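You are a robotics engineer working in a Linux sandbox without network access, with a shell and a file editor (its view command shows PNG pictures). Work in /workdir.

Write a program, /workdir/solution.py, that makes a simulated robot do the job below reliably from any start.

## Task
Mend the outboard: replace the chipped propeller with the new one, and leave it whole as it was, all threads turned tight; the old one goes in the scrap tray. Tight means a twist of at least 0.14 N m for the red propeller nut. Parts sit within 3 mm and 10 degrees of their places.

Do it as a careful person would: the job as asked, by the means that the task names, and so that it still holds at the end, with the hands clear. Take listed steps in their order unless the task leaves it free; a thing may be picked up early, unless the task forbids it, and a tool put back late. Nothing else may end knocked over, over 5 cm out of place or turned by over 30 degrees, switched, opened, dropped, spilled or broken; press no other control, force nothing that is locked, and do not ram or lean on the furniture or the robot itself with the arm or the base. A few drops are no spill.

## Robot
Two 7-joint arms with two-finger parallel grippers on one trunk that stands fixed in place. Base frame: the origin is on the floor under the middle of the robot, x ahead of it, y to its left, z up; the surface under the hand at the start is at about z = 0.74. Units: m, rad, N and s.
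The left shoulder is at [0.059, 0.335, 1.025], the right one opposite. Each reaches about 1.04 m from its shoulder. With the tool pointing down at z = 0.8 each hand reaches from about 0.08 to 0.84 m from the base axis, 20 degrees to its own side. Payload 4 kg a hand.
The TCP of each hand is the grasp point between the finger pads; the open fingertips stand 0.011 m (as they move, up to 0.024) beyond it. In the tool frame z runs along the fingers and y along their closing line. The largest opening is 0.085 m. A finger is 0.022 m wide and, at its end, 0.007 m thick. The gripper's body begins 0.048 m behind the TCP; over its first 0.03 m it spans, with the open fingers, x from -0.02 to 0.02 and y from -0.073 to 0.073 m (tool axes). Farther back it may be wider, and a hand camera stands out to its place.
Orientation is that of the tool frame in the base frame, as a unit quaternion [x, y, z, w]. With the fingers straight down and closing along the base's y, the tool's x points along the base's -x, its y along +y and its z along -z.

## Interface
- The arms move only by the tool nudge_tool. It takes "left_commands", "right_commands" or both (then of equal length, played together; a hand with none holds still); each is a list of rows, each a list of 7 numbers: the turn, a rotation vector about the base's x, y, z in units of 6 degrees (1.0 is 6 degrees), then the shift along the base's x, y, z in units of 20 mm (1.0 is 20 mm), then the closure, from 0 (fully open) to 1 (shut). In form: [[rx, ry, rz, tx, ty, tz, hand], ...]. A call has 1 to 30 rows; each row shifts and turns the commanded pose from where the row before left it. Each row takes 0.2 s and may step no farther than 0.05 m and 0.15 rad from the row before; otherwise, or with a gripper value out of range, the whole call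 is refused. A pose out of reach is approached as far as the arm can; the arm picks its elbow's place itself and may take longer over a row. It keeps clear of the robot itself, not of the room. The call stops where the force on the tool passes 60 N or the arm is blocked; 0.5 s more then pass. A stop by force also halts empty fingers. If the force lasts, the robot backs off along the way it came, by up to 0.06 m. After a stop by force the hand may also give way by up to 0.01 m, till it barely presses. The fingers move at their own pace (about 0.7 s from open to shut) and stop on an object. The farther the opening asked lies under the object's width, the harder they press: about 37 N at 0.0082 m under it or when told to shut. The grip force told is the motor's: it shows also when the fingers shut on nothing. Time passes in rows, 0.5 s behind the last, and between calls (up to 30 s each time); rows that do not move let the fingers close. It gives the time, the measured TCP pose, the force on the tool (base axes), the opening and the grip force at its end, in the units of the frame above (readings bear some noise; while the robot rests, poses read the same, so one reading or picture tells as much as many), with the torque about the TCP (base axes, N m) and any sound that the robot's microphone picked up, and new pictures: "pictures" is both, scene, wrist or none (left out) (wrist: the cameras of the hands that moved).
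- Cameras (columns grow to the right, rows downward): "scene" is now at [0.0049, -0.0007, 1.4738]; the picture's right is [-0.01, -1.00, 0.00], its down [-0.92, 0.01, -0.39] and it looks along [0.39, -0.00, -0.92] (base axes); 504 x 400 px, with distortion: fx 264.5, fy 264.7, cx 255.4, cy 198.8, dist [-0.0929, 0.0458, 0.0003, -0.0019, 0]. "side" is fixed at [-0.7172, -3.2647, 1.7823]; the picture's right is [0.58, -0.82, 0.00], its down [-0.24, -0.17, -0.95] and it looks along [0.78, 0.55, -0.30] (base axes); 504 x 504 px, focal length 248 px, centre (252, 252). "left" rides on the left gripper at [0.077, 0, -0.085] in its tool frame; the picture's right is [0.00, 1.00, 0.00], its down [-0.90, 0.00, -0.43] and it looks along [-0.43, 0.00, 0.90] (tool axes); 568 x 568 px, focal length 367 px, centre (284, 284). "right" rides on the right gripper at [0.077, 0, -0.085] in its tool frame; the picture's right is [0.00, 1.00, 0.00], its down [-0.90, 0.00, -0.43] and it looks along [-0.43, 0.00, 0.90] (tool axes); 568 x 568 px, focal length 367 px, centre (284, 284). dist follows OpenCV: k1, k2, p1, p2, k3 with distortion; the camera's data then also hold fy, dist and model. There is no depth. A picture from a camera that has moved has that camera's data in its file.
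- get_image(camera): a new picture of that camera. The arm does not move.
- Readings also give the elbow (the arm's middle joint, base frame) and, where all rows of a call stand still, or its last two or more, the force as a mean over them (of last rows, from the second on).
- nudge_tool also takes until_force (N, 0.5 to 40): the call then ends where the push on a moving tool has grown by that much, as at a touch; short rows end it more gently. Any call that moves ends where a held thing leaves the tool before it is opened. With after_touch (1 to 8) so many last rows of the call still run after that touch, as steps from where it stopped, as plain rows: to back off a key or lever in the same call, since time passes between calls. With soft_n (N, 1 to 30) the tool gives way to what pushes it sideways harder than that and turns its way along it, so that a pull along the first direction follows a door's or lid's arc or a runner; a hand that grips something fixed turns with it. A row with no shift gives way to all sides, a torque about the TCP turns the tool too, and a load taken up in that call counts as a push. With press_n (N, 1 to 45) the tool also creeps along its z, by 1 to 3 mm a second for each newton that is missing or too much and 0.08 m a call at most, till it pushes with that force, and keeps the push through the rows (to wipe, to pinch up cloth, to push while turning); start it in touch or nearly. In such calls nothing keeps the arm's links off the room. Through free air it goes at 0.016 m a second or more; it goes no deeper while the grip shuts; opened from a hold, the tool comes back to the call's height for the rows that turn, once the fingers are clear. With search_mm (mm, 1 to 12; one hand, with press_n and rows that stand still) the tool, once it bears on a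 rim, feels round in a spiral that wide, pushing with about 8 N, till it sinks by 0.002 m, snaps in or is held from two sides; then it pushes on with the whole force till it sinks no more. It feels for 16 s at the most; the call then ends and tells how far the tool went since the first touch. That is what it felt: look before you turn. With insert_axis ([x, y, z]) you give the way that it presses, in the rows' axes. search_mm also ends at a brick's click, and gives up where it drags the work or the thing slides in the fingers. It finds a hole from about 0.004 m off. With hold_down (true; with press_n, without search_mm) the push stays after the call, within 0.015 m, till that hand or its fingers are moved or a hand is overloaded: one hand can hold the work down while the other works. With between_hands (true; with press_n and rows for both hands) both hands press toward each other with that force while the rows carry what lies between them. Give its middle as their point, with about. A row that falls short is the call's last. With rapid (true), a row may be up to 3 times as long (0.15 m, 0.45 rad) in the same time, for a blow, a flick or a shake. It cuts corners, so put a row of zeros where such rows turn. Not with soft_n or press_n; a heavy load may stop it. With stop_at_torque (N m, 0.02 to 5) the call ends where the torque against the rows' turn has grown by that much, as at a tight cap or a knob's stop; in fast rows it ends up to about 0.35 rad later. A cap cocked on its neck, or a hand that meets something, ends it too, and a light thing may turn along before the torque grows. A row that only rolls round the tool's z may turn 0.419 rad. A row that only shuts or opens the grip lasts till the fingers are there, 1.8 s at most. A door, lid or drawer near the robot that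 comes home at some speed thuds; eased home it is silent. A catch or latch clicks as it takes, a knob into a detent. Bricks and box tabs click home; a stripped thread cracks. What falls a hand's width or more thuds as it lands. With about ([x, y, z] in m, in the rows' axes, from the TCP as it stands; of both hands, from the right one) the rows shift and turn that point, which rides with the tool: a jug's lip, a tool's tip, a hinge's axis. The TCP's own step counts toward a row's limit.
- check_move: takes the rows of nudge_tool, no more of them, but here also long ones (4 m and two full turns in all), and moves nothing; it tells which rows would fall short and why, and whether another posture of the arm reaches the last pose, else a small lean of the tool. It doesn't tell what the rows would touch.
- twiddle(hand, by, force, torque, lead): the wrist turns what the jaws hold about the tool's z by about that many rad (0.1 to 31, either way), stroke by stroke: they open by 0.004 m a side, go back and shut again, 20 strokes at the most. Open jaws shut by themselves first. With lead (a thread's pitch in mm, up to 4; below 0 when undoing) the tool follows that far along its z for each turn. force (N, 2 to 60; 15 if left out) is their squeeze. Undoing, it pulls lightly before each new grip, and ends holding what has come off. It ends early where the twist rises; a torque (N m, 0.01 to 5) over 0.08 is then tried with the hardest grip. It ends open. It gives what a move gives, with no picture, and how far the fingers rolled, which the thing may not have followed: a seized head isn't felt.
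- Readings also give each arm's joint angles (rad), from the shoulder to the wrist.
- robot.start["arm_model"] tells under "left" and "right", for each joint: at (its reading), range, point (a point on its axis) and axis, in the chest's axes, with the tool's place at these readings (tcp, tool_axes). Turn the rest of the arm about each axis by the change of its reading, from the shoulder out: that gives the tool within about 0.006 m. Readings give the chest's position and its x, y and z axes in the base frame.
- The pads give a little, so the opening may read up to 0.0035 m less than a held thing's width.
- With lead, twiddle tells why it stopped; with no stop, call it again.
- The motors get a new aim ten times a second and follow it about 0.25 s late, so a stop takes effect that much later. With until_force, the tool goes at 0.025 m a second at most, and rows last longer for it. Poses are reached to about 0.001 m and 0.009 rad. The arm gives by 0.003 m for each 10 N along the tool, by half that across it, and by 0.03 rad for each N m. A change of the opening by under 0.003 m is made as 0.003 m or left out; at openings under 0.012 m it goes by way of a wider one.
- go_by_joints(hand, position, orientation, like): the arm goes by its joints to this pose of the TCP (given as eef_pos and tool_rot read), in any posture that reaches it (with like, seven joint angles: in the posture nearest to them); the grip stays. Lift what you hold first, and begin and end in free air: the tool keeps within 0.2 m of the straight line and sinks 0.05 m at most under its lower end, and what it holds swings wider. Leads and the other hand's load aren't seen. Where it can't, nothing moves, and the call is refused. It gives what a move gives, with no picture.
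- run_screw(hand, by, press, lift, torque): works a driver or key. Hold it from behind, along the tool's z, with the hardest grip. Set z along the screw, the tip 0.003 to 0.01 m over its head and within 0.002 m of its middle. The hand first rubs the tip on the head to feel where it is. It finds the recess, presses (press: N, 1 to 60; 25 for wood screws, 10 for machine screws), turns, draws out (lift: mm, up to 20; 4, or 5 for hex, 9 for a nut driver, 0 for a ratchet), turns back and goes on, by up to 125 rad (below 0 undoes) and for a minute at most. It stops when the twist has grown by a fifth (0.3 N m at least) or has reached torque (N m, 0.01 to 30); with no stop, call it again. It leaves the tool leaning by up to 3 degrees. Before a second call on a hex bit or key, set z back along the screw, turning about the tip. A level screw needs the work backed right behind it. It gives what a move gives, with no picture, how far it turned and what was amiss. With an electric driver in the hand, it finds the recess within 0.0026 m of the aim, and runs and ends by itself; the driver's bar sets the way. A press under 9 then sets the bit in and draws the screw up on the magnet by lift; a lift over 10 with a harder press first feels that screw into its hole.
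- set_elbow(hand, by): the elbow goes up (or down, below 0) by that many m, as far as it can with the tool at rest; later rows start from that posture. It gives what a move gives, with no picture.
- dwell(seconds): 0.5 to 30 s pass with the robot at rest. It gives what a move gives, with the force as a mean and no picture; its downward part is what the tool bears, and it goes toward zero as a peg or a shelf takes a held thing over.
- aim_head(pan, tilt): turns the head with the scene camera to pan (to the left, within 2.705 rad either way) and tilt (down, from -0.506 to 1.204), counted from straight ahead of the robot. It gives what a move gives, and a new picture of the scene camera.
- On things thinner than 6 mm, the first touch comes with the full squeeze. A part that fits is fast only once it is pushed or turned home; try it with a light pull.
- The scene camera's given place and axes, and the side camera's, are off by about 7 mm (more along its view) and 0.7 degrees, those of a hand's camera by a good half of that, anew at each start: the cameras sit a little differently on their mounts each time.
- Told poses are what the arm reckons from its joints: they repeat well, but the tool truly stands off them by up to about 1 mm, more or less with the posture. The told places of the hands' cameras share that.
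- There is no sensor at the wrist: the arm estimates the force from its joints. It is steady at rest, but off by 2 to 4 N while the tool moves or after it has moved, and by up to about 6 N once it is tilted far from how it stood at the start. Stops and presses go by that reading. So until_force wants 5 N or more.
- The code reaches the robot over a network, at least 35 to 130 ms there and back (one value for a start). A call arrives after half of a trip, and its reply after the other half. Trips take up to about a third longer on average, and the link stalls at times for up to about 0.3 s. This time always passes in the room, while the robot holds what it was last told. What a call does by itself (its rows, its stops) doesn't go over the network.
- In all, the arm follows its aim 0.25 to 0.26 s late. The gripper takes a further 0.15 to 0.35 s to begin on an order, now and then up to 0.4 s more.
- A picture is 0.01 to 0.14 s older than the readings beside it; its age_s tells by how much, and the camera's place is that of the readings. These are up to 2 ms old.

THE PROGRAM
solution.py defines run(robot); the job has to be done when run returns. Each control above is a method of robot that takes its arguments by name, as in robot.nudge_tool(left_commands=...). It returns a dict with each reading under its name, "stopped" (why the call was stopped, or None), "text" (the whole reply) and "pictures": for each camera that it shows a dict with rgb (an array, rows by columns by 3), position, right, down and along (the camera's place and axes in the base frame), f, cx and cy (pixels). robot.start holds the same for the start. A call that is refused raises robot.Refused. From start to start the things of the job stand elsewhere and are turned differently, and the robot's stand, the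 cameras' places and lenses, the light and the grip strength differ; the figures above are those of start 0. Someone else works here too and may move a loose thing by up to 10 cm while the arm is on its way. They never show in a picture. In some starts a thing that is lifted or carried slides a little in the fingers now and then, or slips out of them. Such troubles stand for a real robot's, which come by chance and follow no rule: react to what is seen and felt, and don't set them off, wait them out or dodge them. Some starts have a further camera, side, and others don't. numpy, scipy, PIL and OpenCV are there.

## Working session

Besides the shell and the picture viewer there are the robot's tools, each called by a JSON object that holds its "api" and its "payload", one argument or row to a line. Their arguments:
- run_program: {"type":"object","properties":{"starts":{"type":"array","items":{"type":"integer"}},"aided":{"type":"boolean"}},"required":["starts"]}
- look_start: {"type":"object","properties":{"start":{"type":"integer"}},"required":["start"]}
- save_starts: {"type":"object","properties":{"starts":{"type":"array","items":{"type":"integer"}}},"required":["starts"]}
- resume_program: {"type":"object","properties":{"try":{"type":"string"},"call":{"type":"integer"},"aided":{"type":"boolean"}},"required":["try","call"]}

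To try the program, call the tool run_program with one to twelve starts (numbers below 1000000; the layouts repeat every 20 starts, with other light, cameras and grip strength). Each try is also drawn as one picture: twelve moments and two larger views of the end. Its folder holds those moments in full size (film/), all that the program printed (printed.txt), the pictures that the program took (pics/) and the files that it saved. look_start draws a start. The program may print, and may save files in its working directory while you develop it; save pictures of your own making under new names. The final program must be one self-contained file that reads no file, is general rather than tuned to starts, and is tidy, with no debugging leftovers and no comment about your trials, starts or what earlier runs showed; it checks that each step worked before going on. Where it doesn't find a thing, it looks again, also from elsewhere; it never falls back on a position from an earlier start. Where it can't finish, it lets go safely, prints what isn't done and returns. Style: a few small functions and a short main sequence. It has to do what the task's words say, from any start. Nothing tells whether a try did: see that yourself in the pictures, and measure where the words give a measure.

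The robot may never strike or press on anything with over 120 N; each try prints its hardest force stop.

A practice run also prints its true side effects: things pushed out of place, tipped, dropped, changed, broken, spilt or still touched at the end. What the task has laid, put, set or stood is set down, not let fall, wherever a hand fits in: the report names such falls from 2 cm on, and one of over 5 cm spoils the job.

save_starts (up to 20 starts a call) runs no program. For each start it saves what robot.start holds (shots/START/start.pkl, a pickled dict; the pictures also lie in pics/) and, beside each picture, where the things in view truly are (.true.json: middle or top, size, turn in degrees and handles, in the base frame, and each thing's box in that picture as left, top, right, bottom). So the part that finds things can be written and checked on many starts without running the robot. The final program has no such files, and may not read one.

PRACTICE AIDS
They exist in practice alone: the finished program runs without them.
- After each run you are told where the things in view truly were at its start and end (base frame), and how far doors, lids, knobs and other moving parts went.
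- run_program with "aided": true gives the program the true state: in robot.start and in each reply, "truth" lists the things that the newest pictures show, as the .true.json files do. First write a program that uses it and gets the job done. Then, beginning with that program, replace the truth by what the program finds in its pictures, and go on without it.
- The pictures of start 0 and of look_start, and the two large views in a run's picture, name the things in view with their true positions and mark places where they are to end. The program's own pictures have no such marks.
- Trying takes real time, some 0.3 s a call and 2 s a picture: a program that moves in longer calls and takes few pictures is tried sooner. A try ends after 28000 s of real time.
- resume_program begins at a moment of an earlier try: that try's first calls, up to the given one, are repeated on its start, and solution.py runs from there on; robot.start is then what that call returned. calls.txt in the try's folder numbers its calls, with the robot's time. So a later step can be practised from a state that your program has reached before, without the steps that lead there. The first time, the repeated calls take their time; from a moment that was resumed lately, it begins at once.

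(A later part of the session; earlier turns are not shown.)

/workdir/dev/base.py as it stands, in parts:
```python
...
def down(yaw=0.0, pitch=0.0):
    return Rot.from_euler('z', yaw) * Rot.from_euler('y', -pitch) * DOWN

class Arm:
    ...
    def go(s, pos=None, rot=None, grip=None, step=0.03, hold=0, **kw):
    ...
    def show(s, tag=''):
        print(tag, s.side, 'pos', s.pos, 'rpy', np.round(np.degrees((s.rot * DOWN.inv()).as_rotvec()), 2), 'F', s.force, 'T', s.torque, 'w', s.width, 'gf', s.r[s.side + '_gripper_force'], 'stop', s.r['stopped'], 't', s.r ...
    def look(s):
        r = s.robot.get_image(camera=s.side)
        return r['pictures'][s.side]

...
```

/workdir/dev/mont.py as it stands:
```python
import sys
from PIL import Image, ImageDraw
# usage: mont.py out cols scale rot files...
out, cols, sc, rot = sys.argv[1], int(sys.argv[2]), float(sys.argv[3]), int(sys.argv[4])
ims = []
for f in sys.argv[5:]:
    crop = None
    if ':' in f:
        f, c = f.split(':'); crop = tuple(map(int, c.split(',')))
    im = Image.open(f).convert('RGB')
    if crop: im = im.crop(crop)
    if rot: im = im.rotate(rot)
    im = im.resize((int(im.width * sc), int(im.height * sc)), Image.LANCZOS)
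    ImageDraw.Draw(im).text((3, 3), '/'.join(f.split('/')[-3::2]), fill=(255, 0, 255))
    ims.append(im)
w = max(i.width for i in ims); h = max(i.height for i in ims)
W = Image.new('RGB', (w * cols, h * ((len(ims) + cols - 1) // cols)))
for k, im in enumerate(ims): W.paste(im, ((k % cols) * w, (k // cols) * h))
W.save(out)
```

```bash
cd /workdir; ls runs/003_start0/pics; python3 dev/mont.py m0.png 3 1.2 0 runs/003_start0/pics/00[1-9]_scene.png runs/003_start3/pics/00[1-9]_scene.png
```

```text
000_left.json
000_left.png
000_right.json
000_right.png
000_scene.json
000_scene.png
000_side.json
000_side.png
001_scene.json
001_scene.png
002_scene.json
002_scene.png
003_scene.json
003_scene.png
004_scene.json
004_scene.png
005_scene.json
005_scene.png
006_scene.json
006_scene.png
```

View /workdir/m0.png

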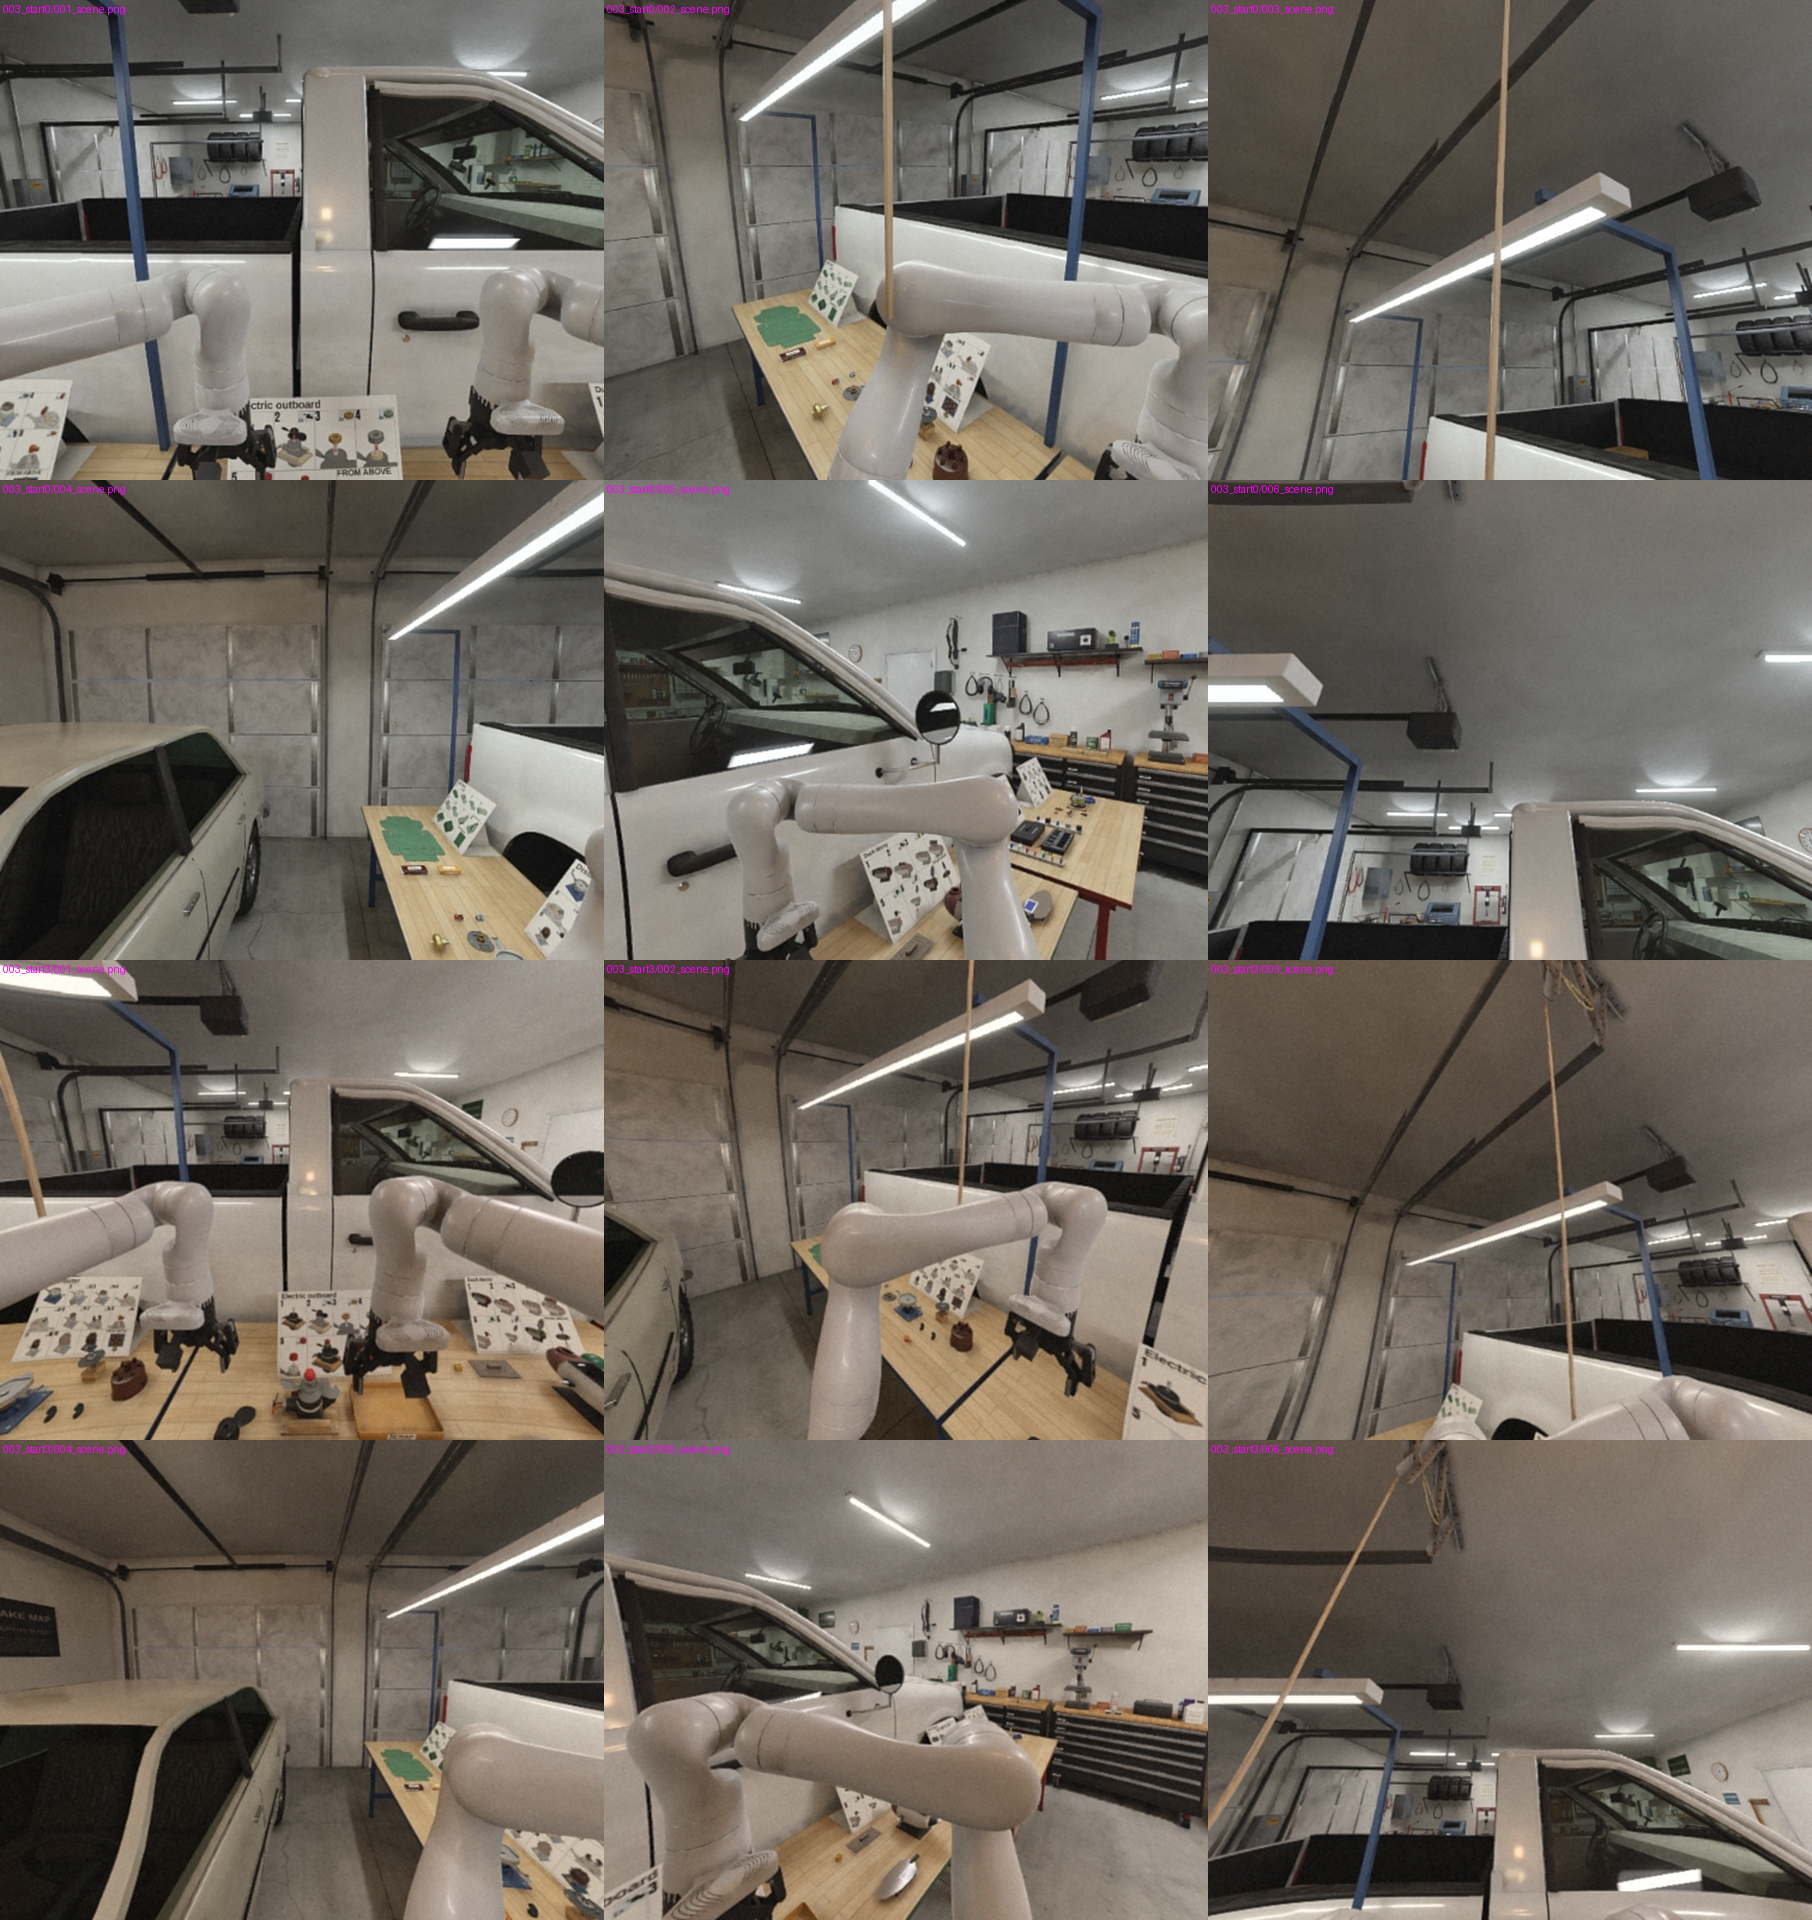

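```bash
cd /workdir; cat > dev/rope.py <<'EOF'
import json, numpy as np, cv2, pickle, glob
def ray(c,u,v):
    if 'dist' in c:
        K=np.array([[c['f'],0,c['cx']],[0,c['fy'],c['cy']],[0,0,1]])
        x,y=cv2.undistortPoints(np.array([[[u,v]]],float),K,np.array(c['dist'],float))[0,0]
    else: x,y=(u-c['cx'])/c['f'],(v-c['cy'])/c['f']
    d=x*np.array(c['right'])+y*np.array(c['down'])+np.array(c['along'])
    return np.array(c['position']),d/np.linalg.norm(d)
def L(p): return json.load(open(p))
o0=np.array([0.423,-0.055,0]);o3=np.array([0.623,-0.005,0])
obs=[(L('runs/003_start0/pics/002_scene.json'),(889-604)/1.2,200/1.2,o0),
(L('runs/003_start0/pics/002_scene.json'),(890-604)/1.2,316/1.2,o0),
(L('runs/003_start3/pics/002_scene.json'),(961-604)/1.2,(1200-960)/1.2,o3),
(L('runs/003_start3/pics/001_scene.json'),(41)/1.2,(1215-960)/1.2,o3),
(L('shots/0/pics/000_side.json'),128/3.5,130+270/3.5,o0),
(L('shots/3/pics/000_side.json'),(1330-1260)/3.5,130+345/3.5,o3),
]
A=[];b=[]
for c,u,v,o in obs:
    p,d=ray(c,u,v); p=p-o
    n=np.array([-d[1],d[0]]);n/=np.linalg.norm(n)
    A.append(n);b.append(n@p[:2])
x=np.linalg.lstsq(np.array(A),np.array(b),rcond=None)[0]
print(x,np.array(A)@x-b)
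for c,u,v,o in obs:
    p,d=ray(c,u,v); p=p-o
    t=(x-p[:2])@d[:2]/(d[:2]@d[:2]); print(p+t*d)
for i in range(20):
    s=pickle.load(open(f'shots/{i}/start.pkl','rb'))
    o=[t['centre'] for t in L(f'shots/{i}/pics/000_scene.true.json')['things'] if t['name']=='red propeller nut'][0]
    P=np.array(s['arm_model']['left']['point'])+s['chest position']
    print(i,np.round(x+o[:2],3),'elbow',s['left_elbow'],'wrist',np.round(P[5],3),s['left_joint angles'])
EOF
python3 dev/rope.py; python3 dev/mont.py m0.png 2 4 0 runs/003_start0/pics/002_scene.png:170,170,320,320 shots/3/pics/000_side.png:0,150,120,300
```

```text
[-0.26032821  0.37426681] [ 0.00796118  0.00735454 -0.00348615 -0.00032804  0.0049653  -0.01651101]
[-0.25377379  0.36974796  1.53635909]
[-0.25426439  0.37010514  1.42437283]
[-0.26255113  0.37695229  1.46519358]
[-0.26057704  0.37448057  1.4710423 ]
[-0.2555077   0.37307648  1.4282735 ]
[-0.27529519  0.38123839  1.46425344]
0 [0.163 0.319] elbow [0.2431, 0.3809, 1.4001] wrist [0.44  0.136 1.401] [-0.225, 0.483, -1.148, 1.365, 0.436, 1.564, 2.262]
1 [0.163 0.469] elbow [0.059, 0.3859, 1.4419] wrist [0.355 0.292 1.492] [1.396, -0.145, 1.094, 1.48, 0.129, 1.728, 2.857]
2 [0.213 0.419] elbow [0.094, 0.3359, 1.444] wrist [0.392 0.239 1.467] [-0.005, 0.086, -0.298, 1.419, 0.026, 1.639, 2.85]
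3 [0.363 0.369] elbow [0.1289, 0.347, 1.4399] wrist [0.41  0.209 1.469] [-0.15, 0.178, -0.6, 1.332, 0.099, 1.66, 2.704]
4 [0.213 0.469] elbow [0.0591, 0.364, 1.4441] wrist [0.361 0.285 1.482] [1.288, -0.091, 1.047, 1.499, 0.079, 1.688, 2.908]
5 [0.163 0.369] elbow [0.1028, 0.3111, 1.4429] wrist [0.355 0.124 1.468] [0.534, 0.112, -0.082, 1.381, 0.01, 1.651, 2.527]
6 [0.163 0.369] elbow [0.1112, 0.341, 1.442] wrist [0.401 0.225 1.401] [-0.087, 0.131, -0.44, 1.585, 0.054, 1.44, 2.786]
7 [0.163 0.369] elbow [0.09, 0.329, 1.445] wrist [0.345 0.148 1.471] [0.211, 0.077, -0.391, 1.417, 0.031, 1.655, 2.546]
8 [0.263 0.319] elbow [0.118, 0.291, 1.44] wrist [0.363 0.101 1.492] [0.663, 0.166, 0.023, 1.236, -0.005, 1.74, 2.499]
9 [0.213 0.419] elbow [0.1439, 0.349, 1.437] wrist [0.417 0.193 1.436] [-0.14, 0.215, -0.646, 1.403, 0.127, 1.566, 2.646]
10 [0.213 0.269] elbow [0.1569, 0.2491, 1.426] wrist [0.441 0.129 1.367] [0.74, 0.298, 0.354, 1.477, -0.105, 1.382, 2.761]
11 [0.213 0.419] elbow [0.1488, 0.3341, 1.4359] wrist [0.424 0.181 1.457] [0.028, 0.22, -0.475, 1.311, 0.101, 1.637, 2.655]
12 [0.163 0.369] elbow [0.099, 0.3109, 1.443] wrist [0.353 0.131 1.488] [0.569, 0.103, -0.028, 1.326, 0.003, 1.712, 2.545]
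13 [0.163 0.269] elbow [0.1042, 0.219, 1.4281] wrist [0.371 0.058 1.467] [1.257, 0.278, 0.782, 1.243, -0.195, 1.696, 2.621]
14 [0.213 0.419] elbow [0.147, 0.3409, 1.4359] wrist [0.42  0.187 1.41 ] [-0.049, 0.216, -0.541, 1.471, 0.112, 1.485, 2.651]
15 [0.163 0.319] elbow [0.2841, 0.2449, 1.37] wrist [0.539 0.069 1.429] [0.387, 0.611, -0.271, 0.789, 0.157, 1.756, 2.559]
16 [0.213 0.419] elbow [0.1029, 0.3481, 1.4429] wrist [0.396 0.234 1.442] [-0.251, 0.117, -0.602, 1.482, 0.066, 1.564, 2.793]
17 [0.213 0.369] elbow [0.1529, 0.331, 1.435] wrist [0.425 0.176 1.462] [0.059, 0.229, -0.457, 1.283, 0.099, 1.655, 2.646]
18 [0.213 0.419] elbow [0.1281, 0.3271, 1.4402] wrist [0.415 0.199 1.444] [0.124, 0.166, -0.279, 1.4, 0.047, 1.583, 2.742]
19 [0.213 0.269] elbow [0.211, 0.2129, 1.4001] wrist [0.458 0.043 1.495] [0.684, 0.469, 0.134, 0.794, -0.065, 1.88, 2.557]
```

View /workdir/m0.png

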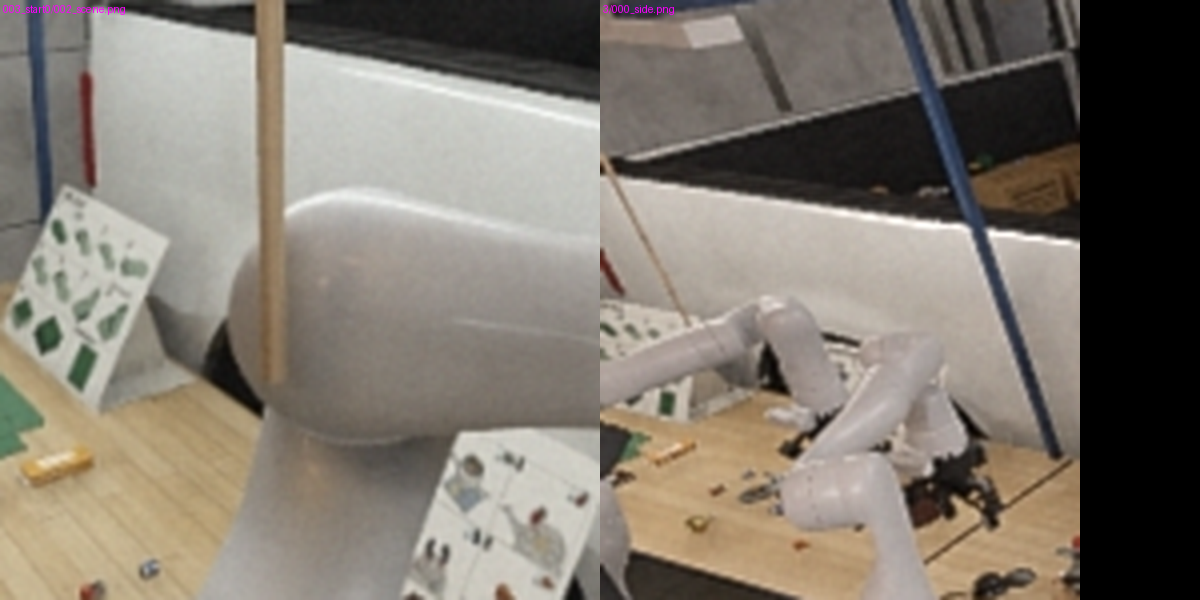

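```bash
cd /workdir; cat > dev/e3.py <<'EOF'
def brief(r):
    skip = ('joint angles', 'elbow', 'chest', 'head', 'left_', 'eef', 'tool_rot', 'wrist_', 'clock', 'so far', 'grip')
    print('   |', ' | '.join(l for l in r['text'].split('\n') if not any(s in l[:25] for s in skip)))
def tr(r):
    print('   T', [(t['name'][:9], t['centre'], t['yaw'], t['tilt']) for t in r.get('truth', []) if 'centre' in t and ('prop' in t['name'] or 'anode' in t['name'] or 'washer' in t['name'])])
def run(robot):
    R = Arm(robot, 'right')
    S = np.array([0.423, -0.055, 0.0])
    R.go([0.423, -0.055, 0.96], down(0)); R.show(); R.look()
    R.go([0.423, -0.055, 0.9075], down(0), grip=0.45, step=0.01); R.show(); R.look()
    R.go(grip=1.0); R.show(); brief(R.r); R.look()
    for k in range(4):
        R.r = robot.twiddle(hand='right', by=-6.28, force=30, lead=-1.5, torque=0.6); R.show('tw'); brief(R.r)
        r = robot.get_image(camera='right'); tr(r)
        if R.r[R.side + '_gripper_force'] > 5: break
EOF
cat dev/base.py dev/e3.py > solution.py
```

```text
(no output)
```

{"api": "run_program", "payload": {
  "starts": [0],
  "aided": true
}}

```text
start 0: the program ran to its end; ended at 160 s after 14 calls; force stops 0; side effects: none; picture: runs/004_start0/film.png
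truly, at the start (base frame, m): new propeller middle [0.459, 0.179, 0.757], turned 160.0 degrees; brass thrust washer middle [0.423, -0.055, 0.866], turned -90.0 degrees; zinc anode middle [0.423, -0.055, 0.877], turned -90.0 degrees; red propeller nut middle [0.423, -0.055, 0.893], turned -90.0 degrees; chipped propeller middle [0.423, -0.055, 0.845], turned -90.0 degrees; scrap tray top [0.423, -0.317, 0.743], turned 90.0 degrees; scrap tray middle [0.423, -0.317, 0.755], turned -90.0 degrees; electric outboard leaflet middle [0.681, -0.001, 0.873], turned -87.0 degrees
truly, at the end (base frame, m): new propeller middle [0.459, 0.179, 0.757], turned 160.0 degrees; zinc anode middle [0.423, -0.055, 0.877], turned -90.0 degrees; red propeller nut middle [0.423, -0.055, 0.899], turned -92.0 degrees; chipped propeller middle [0.423, -0.055, 0.845], turned -90.0 degrees; scrap tray top [0.423, -0.317, 0.743], turned 90.0 degrees; electric outboard leaflet middle [0.681, -0.001, 0.873], turned -87.0 degrees; scrap tray middle [0.423, -0.317, 0.755], turned -90.0 degrees
 right pos [ 0.4228 -0.0558  0.9589] rpy [-0.23  0.    0.  ] F [-3.6  1.7 -2.8] T [-0.13 -0.62  0.13] w 0.0851 gf 0.0 stop None t 2.4
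 right pos [ 0.4231 -0.0551  0.908 ] rpy [0.34 0.11 0.  ] F [-1.2 -0.2 -1.3] T [ 0.04 -0.16  0.06] w 0.0471 gf 0.2 stop None t 4.3
 right pos [ 0.4231 -0.0547  0.9085] rpy [0.34 0.11 0.  ] F [-1.3  2.  -1. ] T [-0.01 -0.16  0.03] w 0.0315 gf 36.9 stop None t 6.4
   | right_mean force: [-1.27, 0.82, -1.15] | right joints allow a turn about the tool's z of: [6.283, -1.571]
tw right pos [ 0.4232 -0.0549  0.9096] rpy [0.11 0.   0.11] F [ 0.2  1.  -1.6] T [-0.09  0.02  0.04] w 0.0471 gf 0.0 stop None t 43.9
   | right_mean force: [0.24, 1.06, -1.57] | fingers rolled: -6.283 | strokes: 3
   T [('new prope', [0.459, 0.179, 0.757], 160.0, 0), ('zinc anod', [0.423, -0.055, 0.877], -90.0, 0), ('red prope', [0.423, -0.055, 0.895], -90.0, 0), ('chipped p', [0.423, -0.055, 0.845], -90.0, 0)]
tw right pos [ 0.4228 -0.0548  0.9116] rpy [-0.11  0.11 -0.46] F [ 0.  -0.2 -1.4] T [0.18 0.16 0.11] w 0.0471 gf 0.0 stop None t 83.0
   | right_mean force: [0.04, -0.15, -1.37] | fingers rolled: -6.283 | strokes: 3
   T [('new prope', [0.459, 0.179, 0.757], 160.0, 0), ('zinc anod', [0.423, -0.055, 0.877], -90.0, 0), ('red prope', [0.423, -0.055, 0.896], -91.0, 0), ('chipped p', [0.423, -0.055, 0.845], -90.0, 0)]
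tw right pos [ 0.4231 -0.0547  0.9131] rpy [-0.34 -0.46 -0.92] F [-0.4  0.7 -1.9] T [-0.17 -0.13  0.07] w 0.0471 gf 0.0 stop None t 121.0
   | right_mean force: [-0.27, 0.66, -1.94] | fingers rolled: -6.283 | strokes: 3
   T [('new prope', [0.459, 0.179, 0.757], 160.0, 0), ('zinc anod', [0.423, -0.055, 0.877], -90.0, 0), ('red prope', [0.423, -0.055, 0.898], -92.0, 0), ('chipped p', [0.423, -0.055, 0.845], -90.0, 0)]
tw right pos [ 0.4231 -0.0547  0.9151] rpy [ 0.8  -1.03 -1.15] F [-0.7  0.  -0.3] T [-0.03 -0.1   0.05] w 0.0471 gf 0.2 stop None t 159.4
   | right_mean force: [-0.68, 0.08, -0.31] | fingers rolled: -6.283 | strokes: 3
   T [('new prope', [0.459, 0.179, 0.757], 160.0, 0), ('zinc anod', [0.423, -0.055, 0.877], -90.0, 0), ('red prope', [0.423, -0.055, 0.899], -92.0, 0), ('chipped p', [0.423, -0.055, 0.845], -90.0, 0)]
```

```bash
cd /workdir; cat runs/004_start0/calls.txt; cat >> dev/base.py <<'EOF'

def brief(r):
    skip = ('joint angles', 'elbow', 'chest', 'head', 'eef', 'tool_rot', 'wrist_', 'clock', 'so far', 'grip', 'joints allow')
    print('   |', ' | '.join(l for l in r['text'].split('\n') if not any(s in l[:25] for s in skip)))
def tr(r):
    print('   T', [(t['name'][:9], t['centre'], t['yaw'], t['tilt']) for t in r.get('truth', []) if 'centre' in t and ('prop' in t['name'] or 'anode' in t['name'] or 'washer' in t['name'])])
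EOF
cat > dev/e4.py <<'EOF'
def run(robot):
    R = Arm(robot, 'right')
    R.r = robot.dwell(seconds=0.5)
    for k in range(3):
        R.r = robot.twiddle(hand='right', by=-12.56, force=30, lead=-1.5, torque=0.6); R.show('tw'); brief(R.r); print(R.r.keys())
        r = robot.get_image(camera='right'); tr(r)
        if R.r[R.side + '_gripper_force'] > 5: break
    R.grip = 1
    R.go(R.pos + [0, 0, 0.03], step=0.005); R.show(); tr(robot.get_image(camera='right'))
EOF
cat dev/base.py dev/e4.py > solution.py
```

```text
1 2.4 s nudge_tool
2 2.5 s get_image
3 4.3 s nudge_tool
4 4.3 s get_image
5 6.4 s nudge_tool
6 6.5 s get_image
7 43.9 s twiddle
8 44.0 s get_image
9 83.0 s twiddle
10 83.1 s get_image
11 121.0 s twiddle
12 121.1 s get_image
13 159.4 s twiddle
14 159.5 s get_image
```

{"api": "resume_program", "payload": {
  "try": "runs/004_start0",
  "call": 14,
  "aided": true
}}

```text
start 0: the program ran to its end; ended at 257 s after 7 calls; force stops 0; side effects: propeller nut is still touched; picture: runs/005_start0/film.png
truly, at the start (base frame, m): new propeller middle [0.459, 0.179, 0.757], turned 160.0 degrees; brass thrust washer middle [0.423, -0.055, 0.866], turned -90.0 degrees; zinc anode middle [0.423, -0.055, 0.877], turned -90.0 degrees; red propeller nut middle [0.423, -0.055, 0.893], turned -90.0 degrees; chipped propeller middle [0.423, -0.055, 0.845], turned -90.0 degrees; scrap tray top [0.423, -0.317, 0.743], turned 90.0 degrees; scrap tray middle [0.423, -0.317, 0.755], turned -90.0 degrees; electric outboard leaflet middle [0.681, -0.001, 0.873], turned -87.0 degrees
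truly, at the end (base frame, m): new propeller middle [0.459, 0.179, 0.757], turned 160.0 degrees; zinc anode middle [0.423, -0.055, 0.877], turned -90.0 degrees; red propeller nut middle [0.423, -0.054, 0.938], turned 159.0 degrees; chipped propeller middle [0.423, -0.055, 0.845], turned -90.0 degrees; scrap tray top [0.423, -0.317, 0.743], turned 90.0 degrees; electric outboard leaflet middle [0.681, -0.001, 0.873], turned -87.0 degrees; scrap tray middle [0.423, -0.317, 0.755], turned -90.0 degrees
tw right pos [ 0.4224 -0.0549  0.9179] rpy [ 0.8  -0.8  -1.15] F [ 0.2  0.7 -1.9] T [-0.07  0.13 -0.07] w 0.0471 gf 0.0 stop None t 234.4
   | left_mean force: [1.54, -0.02, 1.57] | right_mean force: [0.24, 0.68, -2.03] | fingers rolled: -12.566 | strokes: 5
dict_keys(['stopped', 'text', 'clock', 'left_eef_pos', 'left_tool_rot', 'left_wrist_force', 'left_mean force', 'left_wrist_torque', 'left_grip_width', 'left_gripper_force', 'left_joint angles', 'left_elbow', 'right_eef_pos', 'right_tool_rot', 'right_wrist_force', 'right_mean force', 'right_wrist_torque', 'right_grip_width', 'right_gripper_force', 'right_joint angles', 'right_elbow', 'chest position', 'chest axes', 'head pan, tilt', 'fingers rolled', 'strokes', 'truth', 'pictures'])
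   T [('new prope', [0.459, 0.179, 0.757], 160.0, 0), ('zinc anod', [0.423, -0.055, 0.877], -90.0, 0), ('red prope', [0.423, -0.055, 0.902], -91.0, 0), ('chipped p', [0.423, -0.055, 0.845], -90.0, 0)]
tw right pos [ 0.4225 -0.0548  0.9237] rpy [ 0.12 -1.46 69.06] F [-1.8 -0.8 -0.8] T [ 0.26 -0.22 -0.09] w 0.0315 gf 36.5 stop it has come off its thread and is still held t 255.3
   | fingers rolled: -4.363 | strokes: 2 | stopped: it has come off its thread and is still held
dict_keys(['stopped', 'text', 'clock', 'left_eef_pos', 'left_tool_rot', 'left_wrist_force', 'left_wrist_torque', 'left_grip_width', 'left_gripper_force', 'left_joint angles', 'left_elbow', 'right_eef_pos', 'right_tool_rot', 'right_wrist_force', 'right_wrist_torque', 'right_grip_width', 'right_gripper_force', 'right_joint angles', 'right_elbow', 'chest position', 'chest axes', 'head pan, tilt', 'fingers rolled', 'strokes', 'truth', 'pictures'])
   T [('new prope', [0.459, 0.179, 0.757], 160.0, 0), ('zinc anod', [0.423, -0.055, 0.877], -90.0, 0), ('red prope', [0.423, -0.055, 0.908], 159.0, 2), ('chipped p', [0.423, -0.055, 0.845], -90.0, 0)]
 right pos [ 0.4228 -0.0542  0.9541] rpy [ 0.12 -1.46 69.06] F [ 0.5 -0.3 -0.4] T [-0.01  0.14 -0.17] w 0.0315 gf 36.7 stop None t 257.3
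   T [('new prope', [0.459, 0.179, 0.757], 160.0, 0), ('zinc anod', [0.423, -0.055, 0.877], -90.0, 0), ('red prope', [0.423, -0.054, 0.938], 159.0, 2), ('chipped p', [0.423, -0.055, 0.845], -90.0, 0)]
```

```bash
cd /workdir; cat > dev/ortho.py <<'EOF'
import pickle, json, numpy as np, cv2
def project(c,P):
    d=P-c['position']; x,y,z=d@c['right'],d@c['down'],d@c['along']
    x=x/z;y=y/z
    if 'dist' in c:
        k1,k2,p1,p2,k3=c['dist']; r=x*x+y*y; g=1+k1*r+k2*r*r+k3*r**3
        x,y=x*g+2*p1*x*y+p2*(r+2*x*x), y*g+p1*(r+2*y*y)+2*p2*x*y
    return c['f']*x+c['cx'], c.get('fy',c['f'])*y+c['cy']
ims=[]
for i in [0,6,7,14,16,19]:
    s=pickle.load(open(f'shots/{i}/start.pkl','rb'))
    o=[t['centre'] for t in json.load(open(f'shots/{i}/pics/000_scene.true.json'))['things'] if t['name']=='red propeller nut'][0]
    X,Y=np.meshgrid(np.arange(0.45,-0.3,-0.0015),np.arange(0.6,-0.7,-0.0015),indexing='ij')
    c=s['pictures']['scene']
    u,v=project(c,np.stack([X+o[0],Y+o[1],0*X+0.74],-1))
    im=cv2.remap(c['rgb'],u.astype('f4'),v.astype('f4'),cv2.INTER_CUBIC)
    for x in np.arange(-0.2,0.41,0.1):
        for y in np.arange(-0.6,0.61,0.1):
            cv2.circle(im,(int((0.6-y)/0.0015),int((0.45-x)/0.0015)),2,(255,0,255) if abs(x)+abs(y)>0.01 else (0,255,0),-1)
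    ims.append(im)
W=np.vstack([np.hstack(ims[k:k+2]) for k in (0,2,4)])
cv2.imwrite('m0.png',W[...,::-1])
EOF
python3 dev/ortho.py
cat > dev/e5.py <<'EOF'
def run(robot):
    R = Arm(robot, 'right')
    R.r = robot.dwell(seconds=0.5); R.grip = 1
    S = np.array([0.423, -0.055, 0.0])
    def snap(): tr(robot.get_image(camera='right'))
    def touch(dz):
        R.go(R.pos + [0, 0, -dz], step=0.002, until_force=6); R.show('touch')
    R.go(S + [0, 0, 0.95], down(0)); snap()
    spots = [S + [-0.115, -0.12, 0], S + [-0.115, -0.2, 0], S + [-0.115, -0.28, 0]]
    R.go(spots[0] + [0, 0, 0.95]); R.go(spots[0] + [0, 0, 0.78]); touch(0.03)
    R.go(grip=0.4); R.go(R.pos + [0, 0, 0.03]); snap()
    R.go(spots[0] + [0, 0, 0.95]); R.go(S + [0, 0, 0.95], down(0)); snap()
    R.go(S + [0, 0, 0.893], grip=0.35, step=0.01); R.go(grip=1); R.show('anode'); snap()
    R.go(S + [0, 0, 0.95], step=0.005); R.show(); snap()
    R.go(spots[1] + [0, 0, 0.95]); R.go(spots[1] + [0, 0, 0.78]); touch(0.03)
    R.go(grip=0.35); R.go(R.pos + [0, 0, 0.03]); snap()
    R.go(spots[1] + [0, 0, 0.95]); R.go(S + [0, 0, 0.95], down(0)); snap()
    R.go(S + [0, 0, 0.886], grip=0.5, step=0.01); R.go(grip=1); R.show('washer'); snap()
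    R.go(S + [0, 0, 0.95], step=0.005); R.show(); snap()
    R.go(spots[2] + [0, 0, 0.95]); R.go(spots[2] + [0, 0, 0.78]); touch(0.03)
    R.go(grip=0.45); R.go(R.pos + [0, 0, 0.03]); snap()
    R.go(spots[2] + [0, 0, 0.95]); R.go(S + [0, 0, 0.95], down(0)); snap()
    R.go(S + [0, 0, 0.95], down(np.pi / 2), grip=0.1); snap(); R.show()
    R.go(S + [0, 0, 0.868], step=0.01); R.go(grip=1); R.show('old'); snap()
    R.go(S + [0, 0, 0.95], step=0.005); R.show(); snap()
    R.go(S + [0, -0.262, 0.95]); R.go(S + [0, -0.262, 0.80]); touch(0.04)
    R.go(grip=0.1); R.go(R.pos + [0, 0, 0.03]); snap()
    R.go(S + [0, -0.262, 0.95]); R.go(S + [0, 0, 0.95], down(0)); snap()
    R.go(S + [-0.06, 0, 0.92], down(0, 0.3)); R.go(S + [-0.05, 0, 0.86], down(0, 0.7)); snap()
    R.go(S + [-0.06, 0, 0.95], down(0, 0.0))
EOF
cat dev/base.py dev/e5.py > solution.py; cat runs/005_start0/calls.txt | tail -4
```

```text
18 255.3 s twiddle
19 255.3 s get_image
20 257.3 s nudge_tool
21 257.4 s get_image
```

View /workdir/m0.png

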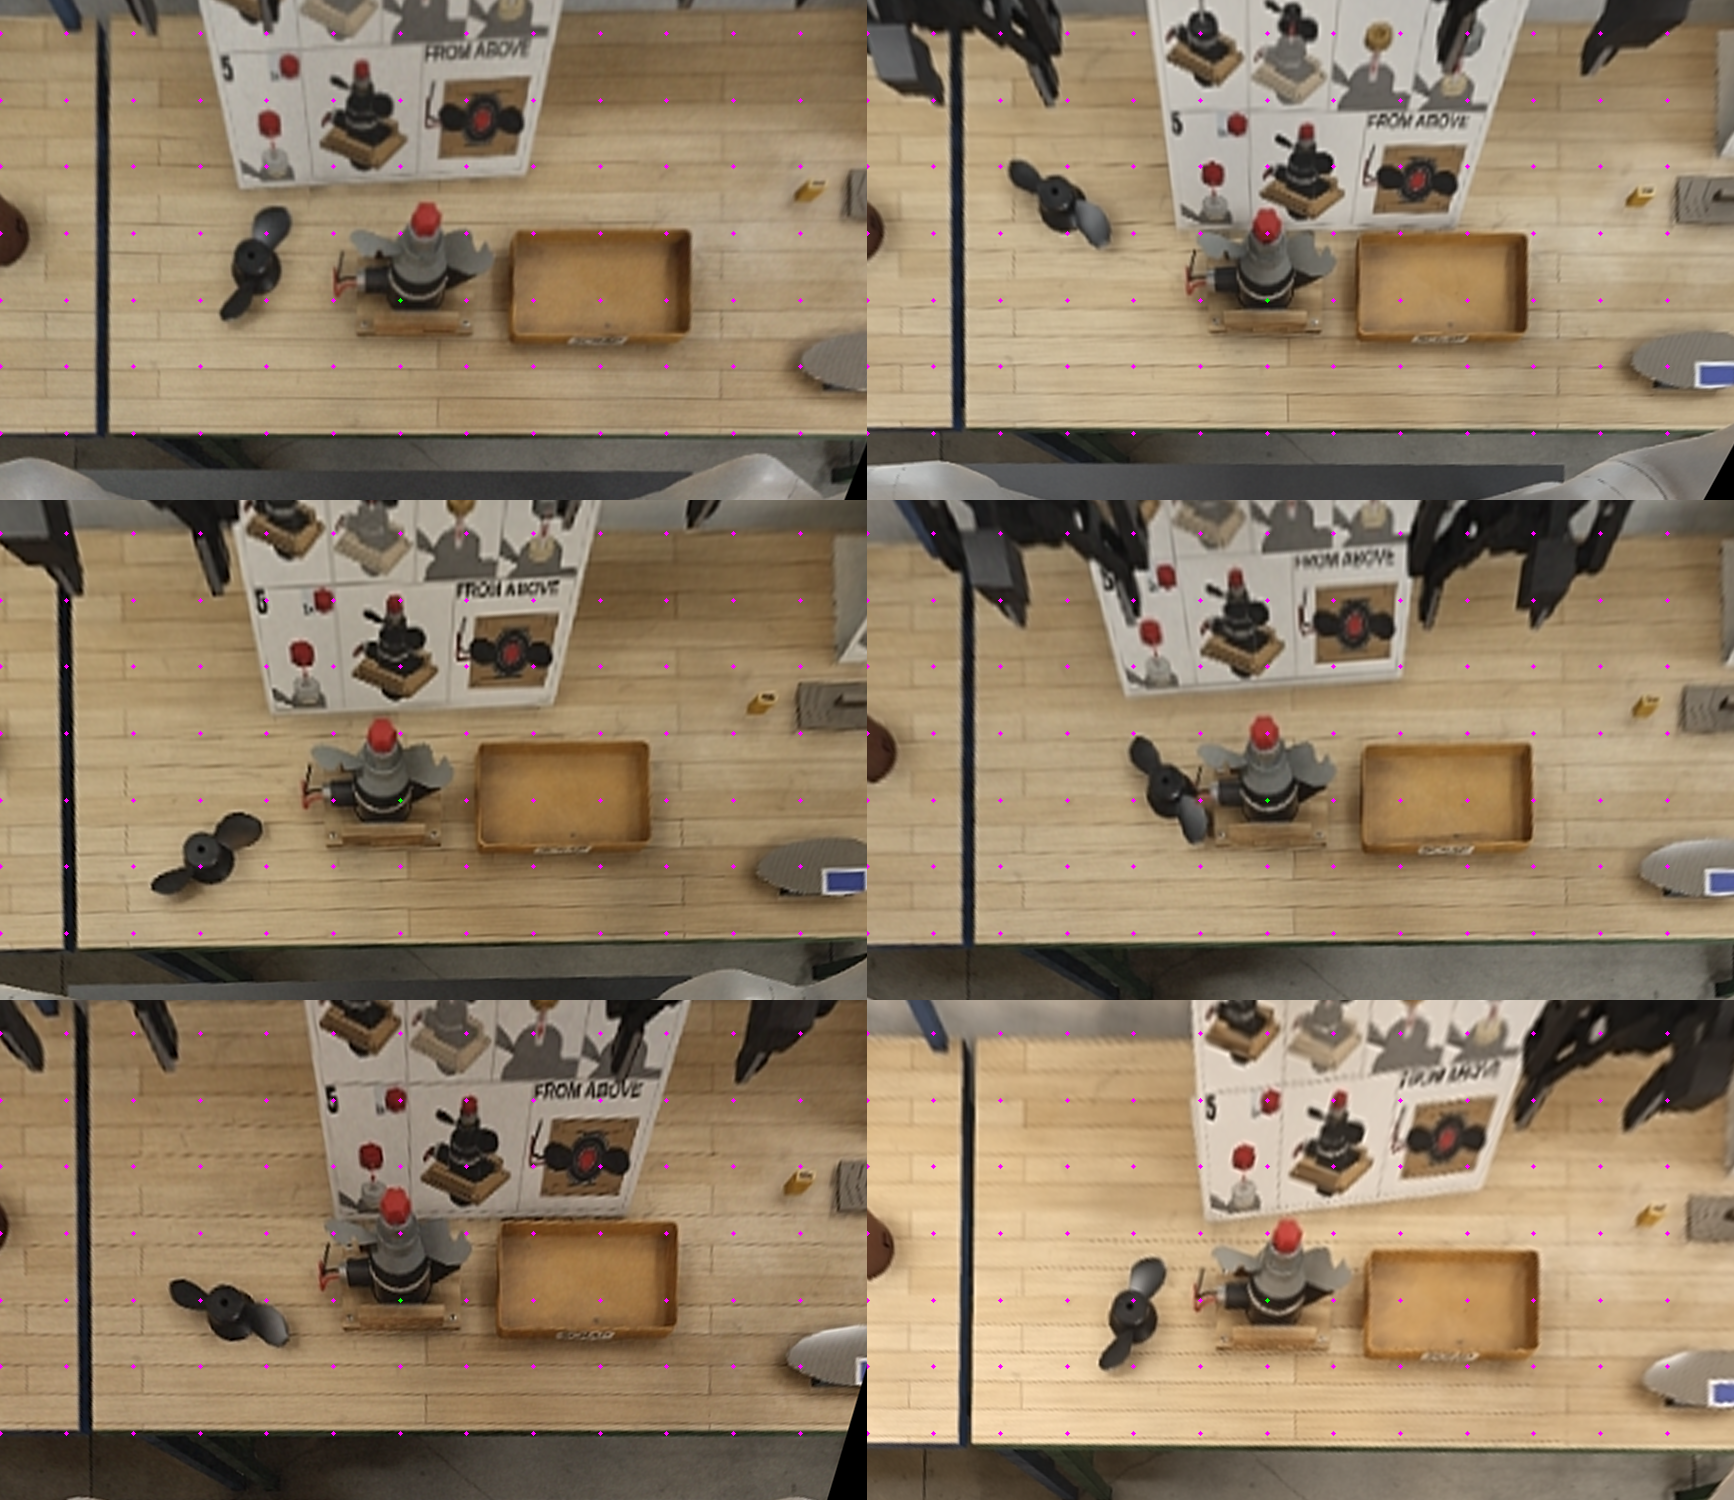

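{"api": "resume_program", "payload": {
  "try": "runs/005_start0",
  "call": 21,
  "aided": true
}}

```text
start 0: the program ran to its end; ended at 343 s after 60 calls; force stops 0; side effects: chipped propeller was dropped, not set down; picture: runs/006_start0/film.png
truly, at the start (base frame, m): new propeller middle [0.459, 0.179, 0.757], turned 160.0 degrees; brass thrust washer middle [0.423, -0.055, 0.866], turned -90.0 degrees; zinc anode middle [0.423, -0.055, 0.877], turned -90.0 degrees; red propeller nut middle [0.423, -0.055, 0.893], turned -90.0 degrees; chipped propeller middle [0.423, -0.055, 0.845], turned -90.0 degrees; scrap tray top [0.423, -0.317, 0.743], turned 90.0 degrees; scrap tray middle [0.423, -0.317, 0.755], turned -90.0 degrees; electric outboard leaflet middle [0.681, -0.001, 0.873], turned -87.0 degrees
truly, at the end (base frame, m): new propeller middle [0.459, 0.179, 0.757], turned 160.0 degrees; brass thrust washer middle [0.309, -0.335, 0.744], turned -90.0 degrees; zinc anode middle [0.308, -0.256, 0.747], turned -90.0 degrees; red propeller nut middle [0.307, -0.174, 0.749], turned 90.0 degrees; chipped propeller middle [0.412, -0.235, 0.772], turned -98.0 degrees; scrap tray top [0.423, -0.317, 0.743], turned 90.0 degrees; scrap tray middle [0.423, -0.317, 0.755], turned -90.0 degrees; electric outboard leaflet middle [0.681, -0.001, 0.873], turned -87.0 degrees
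34  0.11] F [-2.   0.5 -0.3] T [ 0.05 -0.17  0.06] w 0.0293 gf 36.5 stop stopped in row 10 (right hand): the force on the tool changed by as much as was asked; the commanded pose now lies on the row's line, as far along as the tool got t 306.6
   T [('new prope', [0.459, 0.179, 0.757], 160.0, 0), ('brass thr', [0.309, -0.335, 0.744], -90.0, 0), ('zinc anod', [0.308, -0.256, 0.747], -90.0, 0), ('red prope', [0.307, -0.174, 0.749], 90.0, 0), ('chipped p', [0.423, -0.055, 0.845], -90.0, 0)]
   T [('new prope', [0.459, 0.179, 0.757], 160.0, 0), ('zinc anod', [0.308, -0.256, 0.747], -90.0, 0), ('red prope', [0.307, -0.174, 0.749], 90.0, 0), ('chipped p', [0.423, -0.055, 0.845], -90.0, 0)]
   T [('new prope', [0.459, 0.179, 0.757], 160.0, 0), ('zinc anod', [0.308, -0.256, 0.747], -90.0, 0), ('red prope', [0.307, -0.174, 0.749], 90.0, 0), ('chipped p', [0.423, -0.055, 0.845], -90.0, 0)]
 right pos [ 0.4225 -0.0559  0.9506] rpy [ 0.51 -0.13 89.92] F [-1.2 -1.  -1.4] T [-0.01 -0.07  0.06] w 0.0764 gf 0.1 stop None t 316.5
old right pos [ 0.4231 -0.0544  0.8671] rpy [ 0.25  0.13 89.68] F [ 0.2  3.1 -0.9] T [-0.22  0.16 -0.02] w 0.0513 gf 37.1 stop None t 320.8
   T [('new prope', [0.459, 0.179, 0.757], 160.0, 0), ('zinc anod', [0.308, -0.256, 0.747], -90.0, 0), ('red prope', [0.307, -0.174, 0.749], 90.0, 0), ('chipped p', [0.423, -0.055, 0.845], -90.0, 0)]
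 right pos [ 0.4232 -0.0551  0.9503] rpy [ 0.25  0.13 89.68] F [ 0.6  2.7 -3.5] T [-0.39  0.11  0.13] w 0.0513 gf 36.8 stop None t 324.9
   T [('new prope', [0.459, 0.179, 0.757], 160.0, 0), ('zinc anod', [0.308, -0.256, 0.747], -90.0, 0), ('red prope', [0.307, -0.174, 0.749], 90.0, 0), ('chipped p', [0.423, -0.055, 0.928], -90.0, 0)]
touch right pos [ 0.4209 -0.2209  0.881 ] rpy [ 0.13  0.   89.35] F [-0.4  0.5 -1.5] T [ 0.01 -0.1   0.18] w 0.0513 gf 37.0 stop None t 332.6
   T [('new prope', [0.459, 0.179, 0.757], 160.0, 0), ('brass thr', [0.309, -0.335, 0.744], -90.0, 0), ('zinc anod', [0.308, -0.256, 0.747], -90.0, 0), ('red prope', [0.307, -0.174, 0.749], 90.0, 0), ('chipped p', [0.412, -0.235, 0.772], -98.0, 19)]
   T [('new prope', [0.459, 0.179, 0.757], 160.0, 0), ('zinc anod', [0.308, -0.256, 0.747], -90.0, 0), ('red prope', [0.307, -0.174, 0.749], 90.0, 0), ('chipped p', [0.412, -0.235, 0.772], -98.0, 19)]
   T [('new prope', [0.459, 0.179, 0.757], 160.0, 0), ('zinc anod', [0.308, -0.256, 0.747], -90.0, 0), ('red prope', [0.307, -0.174, 0.749], 90.0, 0), ('chipped p', [0.412, -0.235, 0.772], -98.0, 19)]
```

```bash
cd /workdir; grep -v '^   T' runs/006_start0/printed.txt | cut -c1-170; cat runs/006_start0/calls.txt | tail -22 | tr '\n' ';'; ls runs/006_start0/pics/*.png | wc -l; python3 dev/mont.py m0.png 4 0.85 180 $(ls runs/006_start0/pics/*_right.png | tail -16)
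```

```text
touch right pos [ 0.3073 -0.1748  0.7655] rpy [0. 0. 0.] F [-0.9  0.2  1.9] T [ 0.   -0.07  0.02] w 0.0315 gf 36.8 stop stopped in row 9 (right hand): the force on the to
anode right pos [ 0.4234 -0.0553  0.8939] rpy [0.   0.23 0.  ] F [-1.2  2.7  0.7] T [-0.4  -0.02  0.05] w 0.0372 gf 36.3 stop None t 276.2
 right pos [ 0.4231 -0.055   0.9507] rpy [0.   0.34 0.  ] F [-1.3  1.7 -4.3] T [-0.2  -0.19 -0.07] w 0.0372 gf 36.4 stop None t 279.3
touch right pos [ 0.3086 -0.2558  0.7643] rpy [0.   0.34 0.  ] F [-0.6  1.2  0.4] T [-0.19 -0.17  0.16] w 0.0372 gf 36.5 stop stopped in row 10 (right hand): the force on
washer right pos [ 0.4228 -0.0551  0.8865] rpy [-0.11  0.34  0.  ] F [-0.5 -0.2 -0.9] T [0.16 0.03 0.06] w 0.0293 gf 36.8 stop None t 296.1
 right pos [ 0.4225 -0.0552  0.9498] rpy [-0.11  0.34  0.11] F [-0.9 -0.3 -2.9] T [ 0.12 -0.1  -0.13] w 0.0293 gf 36.3 stop None t 299.3
touch right pos [ 0.3084 -0.3353  0.7644] rpy [-0.11  0.34  0.11] F [-2.   0.5 -0.3] T [ 0.05 -0.17  0.06] w 0.0293 gf 36.5 stop stopped in row 10 (right hand): the force
 right pos [ 0.4225 -0.0559  0.9506] rpy [ 0.51 -0.13 89.92] F [-1.2 -1.  -1.4] T [-0.01 -0.07  0.06] w 0.0764 gf 0.1 stop None t 316.5
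old right pos [ 0.4231 -0.0544  0.8671] rpy [ 0.25  0.13 89.68] F [ 0.2  3.1 -0.9] T [-0.22  0.16 -0.02] w 0.0513 gf 37.1 stop None t 320.8
 right pos [ 0.4232 -0.0551  0.9503] rpy [ 0.25  0.13 89.68] F [ 0.6  2.7 -3.5] T [-0.39  0.11  0.13] w 0.0513 gf 36.8 stop None t 324.9
touch right pos [ 0.4209 -0.2209  0.881 ] rpy [ 0.13  0.   89.35] F [-0.4  0.5 -1.5] T [ 0.01 -0.1   0.18] w 0.0513 gf 37.0 stop None t 332.6
60 313.4 s nudge_tool;61 313.4 s get_image;62 316.5 s nudge_tool;63 316.6 s get_image;64 318.9 s nudge_tool;65 320.8 s nudge_tool;66 320.9 s get_image;67 324.9 s nudge_tool;68 325.0 s get_image;69 326.8 s nudge_tool;70 327.8 s nudge_tool;71 332.6 s nudge_tool;72 333.7 s nudge_tool;73 334.7 s nudge_tool;74 334.8 s get_image;75 335.6 s nudge_tool;76 338.6 s nudge_tool;77 338.6 s get_image;78 339.8 s nudge_tool;79 341.1 s nudge_tool;80 341.1 s get_image;81 342.8 s nudge_tool;18
```

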